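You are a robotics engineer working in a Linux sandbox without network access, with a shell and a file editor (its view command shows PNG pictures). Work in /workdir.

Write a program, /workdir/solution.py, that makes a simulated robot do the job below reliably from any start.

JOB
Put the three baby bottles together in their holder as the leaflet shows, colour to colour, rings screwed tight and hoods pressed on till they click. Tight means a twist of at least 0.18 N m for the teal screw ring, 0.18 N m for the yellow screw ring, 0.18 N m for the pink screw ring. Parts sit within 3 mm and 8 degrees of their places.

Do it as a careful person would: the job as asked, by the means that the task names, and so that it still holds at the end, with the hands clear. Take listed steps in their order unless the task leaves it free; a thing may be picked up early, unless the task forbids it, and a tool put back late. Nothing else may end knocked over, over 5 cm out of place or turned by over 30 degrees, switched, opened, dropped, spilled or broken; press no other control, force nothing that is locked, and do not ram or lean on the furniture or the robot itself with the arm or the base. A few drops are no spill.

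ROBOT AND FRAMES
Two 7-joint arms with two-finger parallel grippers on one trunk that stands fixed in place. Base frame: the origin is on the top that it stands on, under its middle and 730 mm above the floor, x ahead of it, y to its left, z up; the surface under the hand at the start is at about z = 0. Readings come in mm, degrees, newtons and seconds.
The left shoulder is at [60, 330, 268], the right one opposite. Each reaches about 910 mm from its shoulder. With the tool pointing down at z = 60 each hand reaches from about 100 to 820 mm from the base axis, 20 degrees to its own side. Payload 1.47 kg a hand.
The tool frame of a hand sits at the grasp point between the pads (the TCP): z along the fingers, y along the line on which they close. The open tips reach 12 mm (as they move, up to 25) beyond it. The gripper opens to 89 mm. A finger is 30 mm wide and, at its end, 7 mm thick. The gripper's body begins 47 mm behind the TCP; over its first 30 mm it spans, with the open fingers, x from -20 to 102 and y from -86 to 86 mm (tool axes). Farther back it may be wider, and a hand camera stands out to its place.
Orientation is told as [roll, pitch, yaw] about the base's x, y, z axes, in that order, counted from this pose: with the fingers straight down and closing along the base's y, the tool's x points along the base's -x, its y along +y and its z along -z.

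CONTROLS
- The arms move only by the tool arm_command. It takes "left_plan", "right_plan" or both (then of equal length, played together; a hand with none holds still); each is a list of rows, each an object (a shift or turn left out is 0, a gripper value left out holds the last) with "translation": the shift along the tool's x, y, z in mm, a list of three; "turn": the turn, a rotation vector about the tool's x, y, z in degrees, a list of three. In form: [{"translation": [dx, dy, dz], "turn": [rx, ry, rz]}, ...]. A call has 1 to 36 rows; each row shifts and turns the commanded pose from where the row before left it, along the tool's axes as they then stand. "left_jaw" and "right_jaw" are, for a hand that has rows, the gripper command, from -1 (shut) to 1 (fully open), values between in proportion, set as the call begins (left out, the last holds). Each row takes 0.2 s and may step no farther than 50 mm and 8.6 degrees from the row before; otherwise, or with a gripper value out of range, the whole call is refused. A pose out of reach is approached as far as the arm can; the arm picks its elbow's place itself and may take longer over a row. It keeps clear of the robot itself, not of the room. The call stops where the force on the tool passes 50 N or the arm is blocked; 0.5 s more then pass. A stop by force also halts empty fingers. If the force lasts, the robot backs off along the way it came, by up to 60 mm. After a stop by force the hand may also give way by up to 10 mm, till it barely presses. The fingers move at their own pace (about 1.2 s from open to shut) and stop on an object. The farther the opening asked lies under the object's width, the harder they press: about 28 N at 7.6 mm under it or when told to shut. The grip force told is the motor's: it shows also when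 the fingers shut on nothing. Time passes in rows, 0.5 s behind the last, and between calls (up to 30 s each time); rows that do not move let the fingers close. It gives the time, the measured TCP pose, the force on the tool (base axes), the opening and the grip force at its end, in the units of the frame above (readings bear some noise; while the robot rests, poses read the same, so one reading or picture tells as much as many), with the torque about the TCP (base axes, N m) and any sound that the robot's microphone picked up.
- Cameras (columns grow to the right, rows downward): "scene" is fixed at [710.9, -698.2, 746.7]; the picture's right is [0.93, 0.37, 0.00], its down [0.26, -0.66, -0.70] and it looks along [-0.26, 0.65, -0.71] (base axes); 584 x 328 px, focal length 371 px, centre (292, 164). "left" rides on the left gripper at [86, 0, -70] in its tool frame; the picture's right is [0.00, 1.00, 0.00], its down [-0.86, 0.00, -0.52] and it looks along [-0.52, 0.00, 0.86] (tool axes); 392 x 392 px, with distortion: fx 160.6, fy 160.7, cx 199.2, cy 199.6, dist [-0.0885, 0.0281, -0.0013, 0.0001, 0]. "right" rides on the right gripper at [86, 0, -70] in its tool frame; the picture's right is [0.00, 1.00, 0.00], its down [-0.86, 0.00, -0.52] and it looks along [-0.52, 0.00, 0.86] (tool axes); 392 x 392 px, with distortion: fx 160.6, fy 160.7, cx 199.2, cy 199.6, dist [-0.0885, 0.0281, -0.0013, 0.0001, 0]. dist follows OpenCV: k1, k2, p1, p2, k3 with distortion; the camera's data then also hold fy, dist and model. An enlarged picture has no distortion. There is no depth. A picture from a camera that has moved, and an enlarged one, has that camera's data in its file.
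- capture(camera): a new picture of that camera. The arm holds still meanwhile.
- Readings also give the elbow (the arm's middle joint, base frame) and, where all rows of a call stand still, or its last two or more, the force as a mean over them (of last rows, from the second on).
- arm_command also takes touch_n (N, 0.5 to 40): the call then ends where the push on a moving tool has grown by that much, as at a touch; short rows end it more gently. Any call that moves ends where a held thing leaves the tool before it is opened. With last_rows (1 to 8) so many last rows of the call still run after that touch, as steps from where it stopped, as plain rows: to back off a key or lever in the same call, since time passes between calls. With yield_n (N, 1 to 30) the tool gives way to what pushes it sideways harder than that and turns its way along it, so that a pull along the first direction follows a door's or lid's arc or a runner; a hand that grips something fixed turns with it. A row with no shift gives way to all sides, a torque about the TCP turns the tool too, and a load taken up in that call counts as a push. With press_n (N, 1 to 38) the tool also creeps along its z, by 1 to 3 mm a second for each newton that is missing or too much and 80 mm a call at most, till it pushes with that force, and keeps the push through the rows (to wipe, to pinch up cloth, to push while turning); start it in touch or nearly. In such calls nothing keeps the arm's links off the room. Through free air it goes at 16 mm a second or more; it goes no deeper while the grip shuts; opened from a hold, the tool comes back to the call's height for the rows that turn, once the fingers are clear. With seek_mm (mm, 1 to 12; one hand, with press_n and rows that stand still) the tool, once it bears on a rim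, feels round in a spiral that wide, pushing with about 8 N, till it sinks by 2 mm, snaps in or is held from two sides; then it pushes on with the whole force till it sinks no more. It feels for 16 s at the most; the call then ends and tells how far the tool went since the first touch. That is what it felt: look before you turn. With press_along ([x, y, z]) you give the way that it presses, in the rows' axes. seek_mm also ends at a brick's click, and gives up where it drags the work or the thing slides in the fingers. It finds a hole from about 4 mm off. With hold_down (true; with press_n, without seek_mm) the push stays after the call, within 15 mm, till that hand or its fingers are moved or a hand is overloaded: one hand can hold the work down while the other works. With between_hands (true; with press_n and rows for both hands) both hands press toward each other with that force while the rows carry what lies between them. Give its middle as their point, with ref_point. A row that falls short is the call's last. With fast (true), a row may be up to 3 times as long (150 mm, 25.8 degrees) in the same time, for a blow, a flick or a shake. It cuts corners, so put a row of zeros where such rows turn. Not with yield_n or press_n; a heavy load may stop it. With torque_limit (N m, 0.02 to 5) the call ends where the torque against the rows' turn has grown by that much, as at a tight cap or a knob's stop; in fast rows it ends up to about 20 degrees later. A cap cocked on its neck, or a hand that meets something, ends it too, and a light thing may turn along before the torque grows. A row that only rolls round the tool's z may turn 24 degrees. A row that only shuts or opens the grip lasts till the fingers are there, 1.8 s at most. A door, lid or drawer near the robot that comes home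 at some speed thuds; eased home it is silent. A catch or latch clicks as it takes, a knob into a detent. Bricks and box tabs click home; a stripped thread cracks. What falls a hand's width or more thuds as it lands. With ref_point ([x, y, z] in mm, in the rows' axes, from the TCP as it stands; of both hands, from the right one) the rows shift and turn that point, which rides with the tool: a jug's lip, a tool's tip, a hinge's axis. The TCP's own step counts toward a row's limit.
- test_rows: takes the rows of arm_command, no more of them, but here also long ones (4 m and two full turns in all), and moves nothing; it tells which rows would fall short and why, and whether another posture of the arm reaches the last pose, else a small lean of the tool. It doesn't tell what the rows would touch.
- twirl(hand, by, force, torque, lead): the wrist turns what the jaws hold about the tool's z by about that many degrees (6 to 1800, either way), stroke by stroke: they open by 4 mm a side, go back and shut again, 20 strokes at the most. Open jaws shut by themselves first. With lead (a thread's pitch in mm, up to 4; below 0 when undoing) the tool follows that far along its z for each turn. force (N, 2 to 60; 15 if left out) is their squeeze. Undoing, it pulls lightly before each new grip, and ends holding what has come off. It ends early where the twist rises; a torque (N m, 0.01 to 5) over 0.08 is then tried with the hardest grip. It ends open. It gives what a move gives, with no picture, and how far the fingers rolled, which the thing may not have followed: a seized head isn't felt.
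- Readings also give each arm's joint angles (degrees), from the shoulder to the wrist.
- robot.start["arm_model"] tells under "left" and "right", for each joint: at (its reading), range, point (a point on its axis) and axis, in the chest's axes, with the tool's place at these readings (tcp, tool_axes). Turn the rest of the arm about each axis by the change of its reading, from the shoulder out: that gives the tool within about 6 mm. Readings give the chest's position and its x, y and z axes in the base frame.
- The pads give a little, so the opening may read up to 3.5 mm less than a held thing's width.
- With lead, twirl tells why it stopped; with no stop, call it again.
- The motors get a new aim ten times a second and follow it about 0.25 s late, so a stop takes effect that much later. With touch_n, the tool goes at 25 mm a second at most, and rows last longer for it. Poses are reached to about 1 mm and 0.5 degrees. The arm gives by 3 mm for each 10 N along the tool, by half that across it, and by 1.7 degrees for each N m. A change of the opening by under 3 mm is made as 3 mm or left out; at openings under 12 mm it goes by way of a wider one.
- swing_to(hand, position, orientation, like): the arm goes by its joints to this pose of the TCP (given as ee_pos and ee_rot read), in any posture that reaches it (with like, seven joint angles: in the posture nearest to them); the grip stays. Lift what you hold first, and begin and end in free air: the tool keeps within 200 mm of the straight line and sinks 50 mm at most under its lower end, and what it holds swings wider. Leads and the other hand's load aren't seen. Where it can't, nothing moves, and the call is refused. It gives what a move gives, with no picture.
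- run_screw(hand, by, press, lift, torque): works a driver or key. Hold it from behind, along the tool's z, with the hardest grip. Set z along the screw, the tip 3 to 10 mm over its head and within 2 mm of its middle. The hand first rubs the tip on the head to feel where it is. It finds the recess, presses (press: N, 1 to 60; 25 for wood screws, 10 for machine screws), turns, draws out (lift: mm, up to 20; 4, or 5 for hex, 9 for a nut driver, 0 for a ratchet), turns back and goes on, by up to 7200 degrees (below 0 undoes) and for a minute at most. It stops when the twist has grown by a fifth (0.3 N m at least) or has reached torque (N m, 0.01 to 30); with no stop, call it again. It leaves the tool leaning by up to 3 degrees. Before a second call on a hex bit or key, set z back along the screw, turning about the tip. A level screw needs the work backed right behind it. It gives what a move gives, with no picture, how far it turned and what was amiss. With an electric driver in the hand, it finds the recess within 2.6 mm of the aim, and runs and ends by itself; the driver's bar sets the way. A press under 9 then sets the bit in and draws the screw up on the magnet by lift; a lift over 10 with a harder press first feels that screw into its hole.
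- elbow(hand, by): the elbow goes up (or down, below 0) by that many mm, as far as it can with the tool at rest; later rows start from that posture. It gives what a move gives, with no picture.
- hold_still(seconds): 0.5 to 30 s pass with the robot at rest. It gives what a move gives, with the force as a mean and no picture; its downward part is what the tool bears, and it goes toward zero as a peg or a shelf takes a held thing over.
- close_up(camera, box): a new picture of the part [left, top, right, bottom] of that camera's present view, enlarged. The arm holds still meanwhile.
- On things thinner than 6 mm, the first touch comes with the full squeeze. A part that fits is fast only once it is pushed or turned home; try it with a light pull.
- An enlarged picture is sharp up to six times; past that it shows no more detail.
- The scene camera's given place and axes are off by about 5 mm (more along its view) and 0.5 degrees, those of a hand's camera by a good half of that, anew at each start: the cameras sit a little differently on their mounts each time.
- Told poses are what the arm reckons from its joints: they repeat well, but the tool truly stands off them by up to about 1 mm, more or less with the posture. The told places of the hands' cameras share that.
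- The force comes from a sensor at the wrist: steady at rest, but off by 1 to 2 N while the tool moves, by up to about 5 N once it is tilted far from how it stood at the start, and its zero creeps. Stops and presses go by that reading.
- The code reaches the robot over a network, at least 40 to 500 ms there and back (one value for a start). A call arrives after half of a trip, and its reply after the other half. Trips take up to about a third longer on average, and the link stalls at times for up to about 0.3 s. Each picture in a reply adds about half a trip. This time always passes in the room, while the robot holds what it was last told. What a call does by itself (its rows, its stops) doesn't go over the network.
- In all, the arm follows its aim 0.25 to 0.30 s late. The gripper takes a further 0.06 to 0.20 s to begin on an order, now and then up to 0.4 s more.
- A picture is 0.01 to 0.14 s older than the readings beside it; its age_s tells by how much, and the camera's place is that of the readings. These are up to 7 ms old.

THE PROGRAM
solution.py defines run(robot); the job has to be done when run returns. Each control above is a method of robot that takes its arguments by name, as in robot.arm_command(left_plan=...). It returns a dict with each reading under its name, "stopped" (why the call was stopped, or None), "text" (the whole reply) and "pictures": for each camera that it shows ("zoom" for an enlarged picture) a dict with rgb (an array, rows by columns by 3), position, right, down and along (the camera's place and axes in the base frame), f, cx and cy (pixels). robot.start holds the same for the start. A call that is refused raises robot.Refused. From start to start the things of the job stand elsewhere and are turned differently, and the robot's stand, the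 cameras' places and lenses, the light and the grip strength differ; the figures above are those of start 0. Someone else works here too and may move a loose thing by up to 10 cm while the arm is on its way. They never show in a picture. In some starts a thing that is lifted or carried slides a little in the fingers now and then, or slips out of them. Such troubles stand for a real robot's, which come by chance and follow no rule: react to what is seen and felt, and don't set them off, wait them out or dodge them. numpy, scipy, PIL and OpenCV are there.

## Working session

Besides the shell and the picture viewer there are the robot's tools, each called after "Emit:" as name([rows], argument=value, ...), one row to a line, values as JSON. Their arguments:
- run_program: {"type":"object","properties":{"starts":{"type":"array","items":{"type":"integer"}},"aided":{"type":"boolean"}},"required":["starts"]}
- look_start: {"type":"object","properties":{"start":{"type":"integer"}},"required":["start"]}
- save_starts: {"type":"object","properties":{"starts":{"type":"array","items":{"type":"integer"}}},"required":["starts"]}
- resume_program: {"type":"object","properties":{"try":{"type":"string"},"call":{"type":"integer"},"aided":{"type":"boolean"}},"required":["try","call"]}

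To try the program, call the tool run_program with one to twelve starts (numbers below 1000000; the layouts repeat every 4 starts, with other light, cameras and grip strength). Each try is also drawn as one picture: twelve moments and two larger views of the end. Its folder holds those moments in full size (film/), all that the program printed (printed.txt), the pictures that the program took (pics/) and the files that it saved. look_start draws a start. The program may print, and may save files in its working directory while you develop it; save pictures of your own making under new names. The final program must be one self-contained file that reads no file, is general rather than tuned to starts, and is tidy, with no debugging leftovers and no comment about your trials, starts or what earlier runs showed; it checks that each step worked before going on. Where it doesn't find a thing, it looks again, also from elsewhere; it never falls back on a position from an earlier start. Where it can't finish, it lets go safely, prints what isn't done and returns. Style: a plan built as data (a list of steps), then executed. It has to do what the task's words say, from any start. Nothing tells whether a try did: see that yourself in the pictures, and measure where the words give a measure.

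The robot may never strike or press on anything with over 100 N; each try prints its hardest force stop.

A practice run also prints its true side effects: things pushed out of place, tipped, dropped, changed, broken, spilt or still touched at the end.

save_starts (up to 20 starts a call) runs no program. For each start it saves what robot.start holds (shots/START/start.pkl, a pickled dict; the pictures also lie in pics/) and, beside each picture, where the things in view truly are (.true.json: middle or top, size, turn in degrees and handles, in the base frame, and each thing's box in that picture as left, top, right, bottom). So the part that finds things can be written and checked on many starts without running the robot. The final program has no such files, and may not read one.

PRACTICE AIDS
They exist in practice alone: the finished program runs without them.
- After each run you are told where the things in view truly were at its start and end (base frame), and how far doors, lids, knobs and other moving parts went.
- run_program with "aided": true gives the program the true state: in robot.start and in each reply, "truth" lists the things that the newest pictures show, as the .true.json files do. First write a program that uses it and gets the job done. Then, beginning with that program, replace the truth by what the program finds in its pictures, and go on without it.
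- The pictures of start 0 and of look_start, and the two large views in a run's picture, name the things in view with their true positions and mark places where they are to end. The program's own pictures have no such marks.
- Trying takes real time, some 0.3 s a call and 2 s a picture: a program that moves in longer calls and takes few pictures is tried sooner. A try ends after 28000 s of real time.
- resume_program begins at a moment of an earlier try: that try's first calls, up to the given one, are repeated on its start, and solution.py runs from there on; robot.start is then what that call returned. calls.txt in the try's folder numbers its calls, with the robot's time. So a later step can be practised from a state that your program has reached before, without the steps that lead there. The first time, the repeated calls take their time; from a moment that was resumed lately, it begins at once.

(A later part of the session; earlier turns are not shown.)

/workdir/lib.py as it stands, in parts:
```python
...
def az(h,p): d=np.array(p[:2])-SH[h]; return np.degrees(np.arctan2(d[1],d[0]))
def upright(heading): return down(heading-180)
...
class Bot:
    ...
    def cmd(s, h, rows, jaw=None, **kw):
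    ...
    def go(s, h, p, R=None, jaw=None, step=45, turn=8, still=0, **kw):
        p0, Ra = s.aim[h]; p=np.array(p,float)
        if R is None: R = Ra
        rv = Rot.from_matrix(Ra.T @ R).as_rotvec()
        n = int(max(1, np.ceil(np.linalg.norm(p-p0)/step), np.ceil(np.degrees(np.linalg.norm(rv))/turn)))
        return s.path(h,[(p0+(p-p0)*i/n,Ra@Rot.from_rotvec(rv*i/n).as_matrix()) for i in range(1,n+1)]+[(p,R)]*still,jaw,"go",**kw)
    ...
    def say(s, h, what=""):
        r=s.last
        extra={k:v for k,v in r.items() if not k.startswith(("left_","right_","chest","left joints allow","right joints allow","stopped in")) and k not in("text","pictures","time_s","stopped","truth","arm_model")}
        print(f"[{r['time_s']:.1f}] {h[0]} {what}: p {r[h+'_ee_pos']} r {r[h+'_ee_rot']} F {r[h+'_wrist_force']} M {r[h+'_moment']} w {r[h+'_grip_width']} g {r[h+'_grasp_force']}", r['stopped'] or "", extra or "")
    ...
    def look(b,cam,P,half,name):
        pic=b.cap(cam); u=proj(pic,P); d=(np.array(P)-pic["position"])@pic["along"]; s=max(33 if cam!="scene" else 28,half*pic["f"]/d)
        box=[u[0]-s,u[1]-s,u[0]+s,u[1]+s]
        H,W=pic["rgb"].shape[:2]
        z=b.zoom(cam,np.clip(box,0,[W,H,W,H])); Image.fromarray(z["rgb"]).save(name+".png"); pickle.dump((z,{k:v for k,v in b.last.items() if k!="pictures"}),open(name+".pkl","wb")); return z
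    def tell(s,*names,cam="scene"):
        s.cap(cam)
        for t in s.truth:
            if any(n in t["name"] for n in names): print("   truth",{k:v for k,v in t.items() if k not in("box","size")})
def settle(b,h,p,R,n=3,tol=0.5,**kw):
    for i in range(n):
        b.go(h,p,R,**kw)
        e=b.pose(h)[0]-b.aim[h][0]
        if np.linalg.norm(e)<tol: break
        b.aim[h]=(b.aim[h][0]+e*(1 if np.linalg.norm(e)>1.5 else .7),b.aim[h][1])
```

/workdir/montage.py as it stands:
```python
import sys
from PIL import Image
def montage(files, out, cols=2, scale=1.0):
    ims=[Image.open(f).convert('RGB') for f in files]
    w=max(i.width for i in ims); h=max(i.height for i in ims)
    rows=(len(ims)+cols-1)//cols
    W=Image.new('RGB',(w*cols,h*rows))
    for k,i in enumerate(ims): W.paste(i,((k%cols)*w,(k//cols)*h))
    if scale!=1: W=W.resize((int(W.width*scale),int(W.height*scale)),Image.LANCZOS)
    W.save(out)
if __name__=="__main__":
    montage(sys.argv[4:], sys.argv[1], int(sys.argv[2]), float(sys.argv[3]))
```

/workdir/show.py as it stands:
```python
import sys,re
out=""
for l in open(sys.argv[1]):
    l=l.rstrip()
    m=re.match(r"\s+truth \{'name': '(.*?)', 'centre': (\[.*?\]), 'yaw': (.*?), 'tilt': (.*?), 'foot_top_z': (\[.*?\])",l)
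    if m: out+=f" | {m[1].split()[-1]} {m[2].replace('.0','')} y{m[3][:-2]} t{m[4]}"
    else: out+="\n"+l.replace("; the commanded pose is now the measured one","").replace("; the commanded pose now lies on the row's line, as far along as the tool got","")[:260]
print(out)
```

```bash
cd /workdir && python show.py runs/020_start1/printed.txt
```

```text
[290.2] l jaw 62: p [431.7, 17.5, 138.0] r [-0.1, -2.9, -168.1] F [0.2, 0.0, -0.1] M [-0.01, 0.0, 0.01] w 62.7 g 0.1
[291.6] l go [431.5  17.  220. ]: p [430.5, 17.1, 219.7] r [0.3, 0.2, 179.8] F [0.2, 0.0, 0.1] M [0.0, 0.02, 0.0] w 62.7 g 0.1
[294.4] l go [528. 318. 220.]: p [528.5, 318.2, 219.0] r [0.3, 0.1, 179.9] F [0.4, 0.2, 0.0] M [-0.03, 0.05, 0.01] w 62.7 g 0.0
[296.2] r jaw 72: p [421.0, 17.3, 74.2] r [0.2, -52.2, 0.1] F [-0.5, 0.0, 0.9] M [0.01, 0.03, -0.04] w 71.8 g 0.0
[297.4] r go [409.   17.4  94.2]: p [408.7, 17.2, 93.8] r [0.2, -52.2, 0.2] F [-0.4, -0.5, 1.1] M [0.06, 0.06, 0.0] w 71.8 g 0.0
[299.1] r go [396.   17.4 194.2]: p [396.3, 17.3, 194.3] r [0.2, -52.2, 0.1] F [-0.3, 0.1, 0.9] M [0.0, 0.04, -0.06] w 71.8 g 0.1
[301.1] r go [ 400. -100.  290.]: p [399.5, -99.3, 289.0] r [0.0, -29.9, -29.8] F [-0.6, 0.0, 0.8] M [0.03, -0.04, -0.01] w 71.8 g 0.0
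   J [13.2, 0.2, -11.8, 118.2, 0.3, 61.4, 1.2] [47.5, -19.4, 1.1, 131.6, -32.1, 65.0, -88.5] []
[303.7] r go [ 450. -250.  300.]: p [450.4, -250.1, 299.1] r [-0.2, 0.1, -80.3] F [-0.4, 0.0, 0.7] M [0.01, -0.06, -0.02] w 71.8 g 0.1
   J [13.2, 0.2, -11.7, 118.3, 0.3, 61.4, 1.2] [36.4, -16.8, -21.8, 121.1, -6.3, 74.8, -82.5] []
[305.3] l fly 0 [528. 318. 130.]: p [528.2, 317.4, 128.7] r [0.3, 0.0, 179.9] F [0.2, 0.2, 0.2] M [-0.04, 0.02, 0.0] w 69.9 g 0.1
[307.1] l go [528. 318.  56.]: p [528.1, 317.5, 54.5] r [0.3, 0.0, 179.9] F [0.2, 0.3, 0.0] M [-0.05, 0.0, 0.02] w 69.9 g 0.1
[308.2] l go [528. 318.  56.]: p [528.1, 317.4, 56.2] r [0.3, 0.1, 179.9] F [0.1, -0.1, -0.2] M [0.02, -0.01, 0.01] w 69.9 g 0.1
[309.4] l go [528. 318.  56.]: p [528.0, 317.4, 56.1] r [0.3, 0.1, 179.9] F [0.1, -0.2, -0.3] M [0.02, -0.02, 0.01] w 69.9 g 0.0
[311.6] l jaw 50: p [528.1, 317.3, 56.4] r [0.2, 0.1, 179.9] F [0.2, -0.1, 0.1] M [0.0, 0.01, 0.01] w 51.7 g 6.7
[313.9] l jaw 46: p [528.1, 317.6, 56.7] r [0.3, 0.1, 179.9] F [0.6, -1.2, 2.2] M [-0.01, 0.02, 0.02] w 50.2 g 16.3
[315.7] l jaw 42: p [527.7, 318.1, 56.8] r [0.3, 0.1, 179.9] F [0.0, -0.4, 2.8] M [0.01, -0.06, 0.02] w 48.6 g 24.2
[316.9] l jaw 38: p [527.7, 318.2, 56.8] r [0.3, 0.1, 180.0] F [0.1, -0.2, 2.7] M [-0.01, -0.08, 0.02] w 48.6 g 24.4 | hood [528, 318, 33] y1 t0
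[319.5] l go [528. 318. 230.]: p [527.4, 319.4, 229.7] r [0.3, 0.1, 179.9] F [0.0, 0.1, 0.1] M [-0.02, -0.03, 0.01] w 48.6 g 24.6
[323.5] l go [432.7  17.  230. ]: p [431.8, 18.2, 230.9] r [0.2, 0.1, 180.0] F [0.3, 0.3, -0.4] M [-0.06, 0.03, 0.0] w 48.6 g 24.5
[324.7] l go [432.7  17.  208. ]: p [431.9, 18.3, 208.3] r [0.1, 0.0, 179.9] F [0.2, 0.4, -0.4] M [-0.07, 0.02, 0.02] w 48.6 g 23.7
[325.9] l go [432.7  17.  208. ]: p [432.7, 17.3, 208.6] r [0.1, -0.1, 179.9] F [0.2, -0.1, -0.2] M [0.01, 0.01, 0.02] w 48.6 g 24.1
[327.1] l go [432.7  17.  208. ]: p [433.3, 16.3, 208.6] r [0.2, 0.0, 179.9] F [0.2, -0.1, 0.0] M [0.0, 0.01, 0.01] w 48.6 g 23.9 | bottle [433, 17, 63] y62 t0 | ring [433, 17, 111] y-28 t0 | hood [434, 16, 184] y1 t0
[332.5] l go [432.7  17.  150. ]: p [432.8, 16.0, 160.9] r [0.1, -0.1, 179.9] F [-0.2, -0.1, 1.0] M [-0.01, 0.0, 0.02] w 53.6 g 27.9 stopped in row 19 (left hand): the force on the tool changed by as much as was asked | bottle [433, 16, 63] y64 t0 | ring [433, 16, 111] y-27 t0 | hood [433, 16, 138] y1 t0
[336.6] l press 8: p [433.3, 15.4, 160.4] r [0.1, 0.0, 179.9] F [-1.8, 0.9, 8.5] M [0.11, 0.14, 0.02] w 53.6 g 27.9 | hood [434, 15, 137] y1 t0
: 71.8
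right_grasp_force: 0.0
right_joint angles: [36.5, -16.8, -21.7, 121.1, -6.4, 74.8, -82.5]
right_elbow: [41.0, -367.9, 563.1]
left joints allow a turn about the tool's z of: [220.0, -130.0]
chest position: [0.1, 0.0, 267.8]
chest axes: [[1.0, 0.0, 0.0001], [0.0, 1.0, 0.0], [-0.0001, 0.0, 1.0]]
[339.3] l press 14: p [433.6, 14.7, 160.5] r [0.2, 0.1, 179.9] F [-2.6, 1.4, 13.2] M [0.18, 0.17, 0.02] w 53.6 g 27.3 | hood [434, 15, 137] y1 t0
: 71.8
right_grasp_force: 0.3
right_joint angles: [36.5, -16.8, -21.7, 121.1, -6.4, 74.8, -82.5]
right_elbow: [41.0, -367.9, 563.1]
left joints allow a turn about the tool's z of: [220.0, -130.0]
chest position: [0.1, 0.0, 267.8]
chest axes: [[1.0, 0.0, 0.0002], [0.0, 1.0, 0.0], [-0.0002, 0.0, 1.0]]
[342.4] l jaw 68: p [433.7, 15.1, 160.9] r [0.1, 0.1, 179.9] F [0.3, 0.3, 0.2] M [-0.04, 0.03, 0.02] w 67.6 g 0.0
[343.8] l go [432.7  17.  230. ]: p [431.5, 19.2, 221.3] r [0.1, 0.1, 179.9] F [0.2, 0.2, -0.3] M [-0.02, 0.01, 0.0] w 67.6 g 0.0
[346.0] l jaw 0: p [431.9, 18.9, 221.3] r [0.1, 0.1, 179.9] F [0.2, 0.2, -0.3] M [-0.01, 0.02, 0.01] w 0.0 g 20.4
[347.2] l go [432.7  17.  200. ]: p [433.2, 16.1, 200.2] r [0.0, -0.1, 179.9] F [0.2, 0.4, -0.5] M [-0.05, 0.01, 0.01] w 0.0 g 20.4
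[348.4] l go [432.7  17.  200. ]: p [432.4, 16.9, 199.9] r [0.0, -0.1, 179.9] F [-0.2, 0.3, 0.1] M [-0.05, -0.03, 0.0] w 0.0 g 20.1
[350.9] l go [432.7  17.  175. ]: p [433.2, 16.3, 185.9] r [-0.1, -0.1, 179.9] F [0.3, 0.1, 0.9] M [0.0, 0.02, 0.01] w 0.0 g 22.7 stopped in row 8 (left hand): the force on the tool changed by as much as was asked | bottle [433, 16, 63] y64 t0 | ring [433, 16, 111] y-27 t0 | hood [432, 16, 138] y-3 t0
[353.1] l go [433.2  16.3 184.7]: p [433.2, 16.3, 185.8] r [0.0, -0.1, 179.9] F [0.2, 0.1, 2.6] M [0.0, 0.02, 0.01] w 0.0 g 22.1 | hood [433, 16, 138] y-3 t0
[355.4] l go [433.2  16.3 183.5]: p [433.3, 16.3, 185.7] r [0.0, 0.0, 179.9] F [0.2, 0.3, 4.3] M [-0.02, 0.05, 0.01] w 0.0 g 22.2 | hood [433, 16, 138] y-3 t0
[357.7] l go [433.2  16.3 182.3]: p [433.3, 16.5, 185.6] r [0.1, 0.0, 179.9] F [0.3, 0.1, 5.6] M [-0.02, 0.05, 0.0] w 0.0 g 21.8 | hood [433, 16, 138] y-3 t0
[360.0] l go [433.2  16.3 181.1]: p [433.6, 16.1, 185.6] r [0.1, 0.1, 179.9] F [-0.4, 0.7, 8.4] M [-0.05, 0.05, 0.01] w 0.0 g 22.5 | hood [433, 15, 137] y-3 t0
[362.2] l go [433.2  16.3 179.9]: p [434.0, 15.9, 185.5] r [0.2, 0.1, 179.9] F [-0.9, 0.7, 10.1] M [0.01, 0.08, 0.0] w 0.0 g 22.3 | hood [434, 15, 137] y-3 t0
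[364.5] l go [433.2  16.3 178.7]: p [434.0, 16.0, 185.4] r [0.2, 0.1, 179.9] F [-0.9, 0.6, 11.4] M [0.01, 0.09, 0.0] w 0.0 g 22.3 | hood [434, 15, 137] y-3 t0
[366.7] l go [433.2  16.3 177.5]: p [434.4, 15.2, 185.2] r [0.2, 0.1, 179.9] F [-1.5, 0.6, 12.6] M [-0.02, 0.16, 0.01] w 0.0 g 22.5 | hood [434, 15, 137] y-3 t1
[369.0] l go [433.2  16.3 176.3]: p [434.5, 15.1, 185.2] r [0.3, 0.1, 179.9] F [-1.7, 1.5, 14.7] M [-0.02, 0.19, 0.01] w 0.0 g 22.1 | hood [434, 15, 137] y-3 t1
[371.3] l go [433.2  16.3 175.1]: p [434.7, 14.8, 185.1] r [0.3, 0.1, 179.9] F [-2.1, 1.5, 16.2] M [0.01, 0.21, 0.01] w 0.0 g 21.8 | hood [434, 14, 137] y-3 t1
[373.5] l go [433.2  16.3 173.9]: p [434.5, 15.0, 185.1] r [0.4, 0.2, 179.9] F [-2.0, 1.5, 17.4] M [-0.03, 0.19, 0.01] w 0.0 g 21.9 | hood [434, 15, 137] y-3 t1
[375.8] l go [433.2  16.3 172.7]: p [434.6, 14.8, 185.0] r [0.4, 0.2, 179.9] F [-2.2, 1.7, 19.1] M [-0.01, 0.22, 0.0] w 0.0 g 22.1 | hood [434, 14, 137] y-3 t1
[378.1] l go [433.2  16.3 171.5]: p [435.0, 13.8, 184.8] r [0.5, 0.3, 179.8] F [-3.5, 1.5, 21.7] M [0.0, 0.21, 0.01] w 0.0 g 22.0 | hood [435, 14, 137] y-3 t2
[381.6] l go [432.7  17.  230. ]: p [432.1, 17.8, 229.3] r [0.0, -0.1, 179.9] F [0.0, -0.1, 0.1] M [0.02, -0.02, 0.01] w 0.0 g 20.1 | holder [432, 17, 26] y91 t0 | bottle [433, 16, 63] y64 t0 | ring [433, 16, 111] y-27 t0 | hood [433, 16, 138] y-3 t0
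```

```bash
cd /workdir && tail -3 runs/020_start1/calls.txt && cat > e13.py <<'EOF'
def run(robot):
    b = Bot(robot); h="left"
    settle(b,h,[433,16.3,195],upright(0))
    b.go(h,[433,16.3,175],step=3,touch_n=3); b.tell("yellow")
    a=np.radians(az(h,b.aim[h][0])); inward=-np.array([np.cos(a),np.sin(a),0])
    R=b.aim[h][1]; d=R.T@(np.array([0,0,-1.])+.12*inward)
    for P in (15,22,30,38):
        r=b.cmd(h,[Z]*8,press_n=P,hold_down=True,press_along=d.tolist()); b.say(h,f"press {P}"); b.tell("yellow bottle hood","holder"); print([l for l in r["text"].split("\n") if not l.startswith(("left_","right_","chest"))])
    b.look("scene",[431,17,120],60,"pressed")
    b.go(h,b.aim[h][0]+[0,0,50]); b.tell("yellow","holder"); b.look("scene",[431,17,120],60,"after")
EOF
cat lib.py kin2.py e13.py > solution.py
```

```text
251 379.9 s close_up
252 381.6 s arm_command
253 382.0 s capture
```

Emit:
resume_program(try="runs/020_start1", call=252, aided=true)

```text
start 1: the program ran to its end; ended at 406 s after 19 calls; force stops 0; side effects: none; picture: runs/021_start1/film.png
truly, at the start (base frame, mm): bottle holder middle [431.0, 17.0, 26.0], turned 91.0 degrees; teal vented bottle middle [379.0, -283.0, 57.0], turned 91.0 degrees; vent tube middle [489.0, -197.0, 43.0], turned 91.0 degrees; bottle nipple middle [354.0, 232.0, 29.0], turned 91.0 degrees; yellow vented bottle middle [380.0, -368.0, 57.0], turned 91.0 degrees; vent tube middle [489.0, -282.0, 43.0], turned 91.0 degrees; bottle nipple middle [353.0, 317.0, 29.0], turned 91.0 degrees; pink vented bottle middle [379.0, -198.0, 57.0], turned 91.0 degrees; vent tube middle [490.0, -367.0, 43.0], turned 91.0 degrees; bottle nipple middle [352.0, 402.0, 29.0], turned 91.0 degrees; teal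 screw ring middle [437.0, 402.0, 20.0], turned 1.0 degrees; teal bottle hood middle [529.0, 233.0, 33.0], turned 1.0 degrees; yellow screw ring middle [439.0, 232.0, 20.0], turned 1.0 degrees; yellow bottle hood middle [528.0, 318.0, 33.0], turned 1.0 degrees; pink screw ring middle [438.0, 317.0, 20.0], turned 1.0 degrees; pink bottle hood middle [527.0, 403.0, 33.0], turned 1.0 degrees
truly, at the end (base frame, mm): bottle holder middle [433.0, 17.0, 26.0], turned 91.0 degrees; teal vented bottle middle [352.0, -182.0, 57.0], turned 129.0 degrees; vent tube middle [489.0, -197.0, 43.0], turned 91.0 degrees; bottle nipple middle [434.0, 16.0, 135.0], turned 71.0 degrees; yellow vented bottle middle [434.0, 16.0, 63.0], turned 64.0 degrees; bottle nipple middle [353.0, 317.0, 29.0], turned 91.0 degrees; pink vented bottle middle [282.0, -58.0, 26.0], turned -178.0 degrees; vent tube middle [490.0, -367.0, 43.0], turned 91.0 degrees; bottle nipple middle [353.0, 402.0, 29.0], turned 91.0 degrees; teal screw ring middle [437.0, 402.0, 20.0], turned 1.0 degrees; teal bottle hood middle [529.0, 233.0, 33.0], turned 1.0 degrees; yellow screw ring middle [434.0, 16.0, 111.0], turned -26.0 degrees; yellow bottle hood middle [434.0, 16.0, 137.0], turned -2.0 degrees; pink screw ring middle [438.0, 317.0, 20.0], turned 1.0 degrees; pink bottle hood middle [527.0, 403.0, 33.0], turned 1.0 degrees; grey project board middle [472.0, 18.0, 23.0], turned 91.0 degrees
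 -2.0, 'tilt': 0, 'foot_top_z': [114.0, 162.0]}
[390.5] l press 15: p [433.7, 15.3, 185.3] r [0.4, 0.3, 179.9] F [-1.3, 0.7, 14.6] M [0.01, 0.13, 0.0] w 0.0 g 22.3  
   truth {'name': 'bottle holder', 'centre': [432.0, 17.0, 26.0], 'yaw': 91.0, 'tilt': 0, 'foot_top_z': [9.0, 43.0]}
   truth {'name': 'yellow bottle hood', 'centre': [434.0, 15.0, 137.0], 'yaw': -3.0, 'tilt': 0, 'foot_top_z': [113.0, 162.0]}
['time_s: 390.5', "left joints allow a turn about the tool's z of: [220.0, -130.0]"]
[393.7] l press 22: p [433.9, 14.5, 184.0] r [0.6, 0.3, 179.9] F [-3.1, 2.1, 22.0] M [0.05, 0.36, 0.0] w 0.0 g 22.1  {'heard': 'snap'}
   truth {'name': 'bottle holder', 'centre': [432.0, 17.0, 26.0], 'yaw': 91.0, 'tilt': 0, 'foot_top_z': [9.0, 43.0]}
   truth {'name': 'yellow bottle hood', 'centre': [434.0, 14.0, 136.0], 'yaw': -3.0, 'tilt': 1, 'foot_top_z': [112.0, 161.0]}
['time_s: 393.7', "left joints allow a turn about the tool's z of: [220.0, -130.0]", 'heard: snap']
[397.0] l press 30: p [434.3, 14.0, 183.9] r [0.8, 0.4, 179.8] F [-4.7, 2.6, 31.0] M [0.06, 0.51, -0.02] w 0.0 g 21.8  
   truth {'name': 'bottle holder', 'centre': [432.0, 17.0, 26.0], 'yaw': 91.0, 'tilt': 0, 'foot_top_z': [9.0, 43.0]}
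   truth {'name': 'yellow bottle hood', 'centre': [435.0, 14.0, 136.0], 'yaw': -3.0, 'tilt': 1, 'foot_top_z': [111.0, 161.0]}
['time_s: 397.0', "left joints allow a turn about the tool's z of: [220.0, -130.0]"]
[400.3] l press 38: p [434.8, 13.3, 184.0] r [1.1, 0.4, 179.8] F [-6.0, 3.8, 39.6] M [0.06, 0.64, -0.02] w 0.0 g 22.3  
   truth {'name': 'bottle holder', 'centre': [432.0, 17.0, 26.0], 'yaw': 91.0, 'tilt': 0, 'foot_top_z': [9.0, 43.0]}
   truth {'name': 'yellow bottle hood', 'centre': [435.0, 13.0, 136.0], 'yaw': -3.0, 'tilt': 2, 'foot_top_z': [111.0, 161.0]}
['time_s: 400.3', "left joints allow a turn about the tool's z of: [220.0, -130.0]"]
[404.1] l go [434.8  13.3 234. ]: p [430.3, 17.6, 207.5] r [0.2, -0.2, -179.7] F [-0.1, 0.1, -0.4] M [-0.01, -0.02, 0.01] w 0.0 g 20.3  
   truth {'name': 'bottle holder', 'centre': [433.0, 17.0, 26.0], 'yaw': 91.0, 'tilt': 0, 'foot_top_z': [9.0, 43.0]}
   truth {'name': 'yellow vented bottle', 'centre': [434.0, 16.0, 63.0], 'yaw': 64.0, 'tilt': 0, 'foot_top_z': [15.0, 111.0]}
   truth {'name': 'yellow screw ring', 'centre': [434.0, 16.0, 111.0], 'yaw': -26.0, 'tilt': 0, 'foot_top_z': [100.0, 121.0]}
   truth {'name': 'yellow bottle hood', 'centre': [434.0, 16.0, 137.0], 'yaw': -2.0, 'tilt': 0, 'foot_top_z': [113.0, 161.0]}
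```

```bash
cd /workdir && python show.py runs/021_start1/printed.txt; python montage.py pics/m.png 2 1.3 runs/020_start1/inhand.png runs/020_start1/touch.png runs/021_start1/pressed.png runs/021_start1/after.png
```

```text
[382.8] l go [433.   16.3 195. ]: p [432.7, 15.9, 196.0] r [-0.1, -0.1, 179.9] F [0.2, 0.3, -0.4] M [-0.04, 0.01, 0.01] w 0.0 g 19.7
[384.0] l go [433.   16.3 195. ]: p [433.8, 16.6, 194.4] r [-0.1, -0.1, 179.9] F [0.1, -0.1, -0.1] M [0.0, 0.01, 0.0] w 0.0 g 20.1
[385.2] l go [433.   16.3 195. ]: p [432.9, 15.7, 195.3] r [0.0, -0.1, 179.9] F [0.0, -0.2, -0.3] M [0.04, 0.0, 0.0] w 0.0 g 19.5
[387.1] l go [433.   16.3 175. ]: p [432.9, 16.0, 185.9] r [0.0, -0.1, 179.9] F [-0.1, 0.0, 0.2] M [-0.01, -0.02, -0.01] w 0.0 g 21.7 stopped in row 5 (left hand): the force on the tool changed by as much as was asked | bottle [433, 16, 63] y64 t0 | ring [433, 16, 111] y-27 t0 | hood [433, 16, 138] y-2 t0
[390.5] l press 15: p [433.7, 15.3, 185.3] r [0.4, 0.3, 179.9] F [-1.3, 0.7, 14.6] M [0.01, 0.13, 0.0] w 0.0 g 22.3 | holder [432, 17, 26] y91 t0 | hood [434, 15, 137] y-3 t0
['time_s: 390.5', "left joints allow a turn about the tool's z of: [220.0, -130.0]"]
[393.7] l press 22: p [433.9, 14.5, 184.0] r [0.6, 0.3, 179.9] F [-3.1, 2.1, 22.0] M [0.05, 0.36, 0.0] w 0.0 g 22.1  {'heard': 'snap'} | holder [432, 17, 26] y91 t0 | hood [434, 14, 136] y-3 t1
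['time_s: 393.7', "left joints allow a turn about the tool's z of: [220.0, -130.0]", 'heard: snap']
[397.0] l press 30: p [434.3, 14.0, 183.9] r [0.8, 0.4, 179.8] F [-4.7, 2.6, 31.0] M [0.06, 0.51, -0.02] w 0.0 g 21.8 | holder [432, 17, 26] y91 t0 | hood [435, 14, 136] y-3 t1
['time_s: 397.0', "left joints allow a turn about the tool's z of: [220.0, -130.0]"]
[400.3] l press 38: p [434.8, 13.3, 184.0] r [1.1, 0.4, 179.8] F [-6.0, 3.8, 39.6] M [0.06, 0.64, -0.02] w 0.0 g 22.3 | holder [432, 17, 26] y91 t0 | hood [435, 13, 136] y-3 t2
['time_s: 400.3', "left joints allow a turn about the tool's z of: [220.0, -130.0]"]
[404.1] l go [434.8  13.3 234. ]: p [430.3, 17.6, 207.5] r [0.2, -0.2, -179.7] F [-0.1, 0.1, -0.4] M [-0.01, -0.02, 0.01] w 0.0 g 20.3 | holder [433, 17, 26] y91 t0 | bottle [434, 16, 63] y64 t0 | ring [434, 16, 111] y-26 t0 | hood [434, 16, 137] y-2 t0
```

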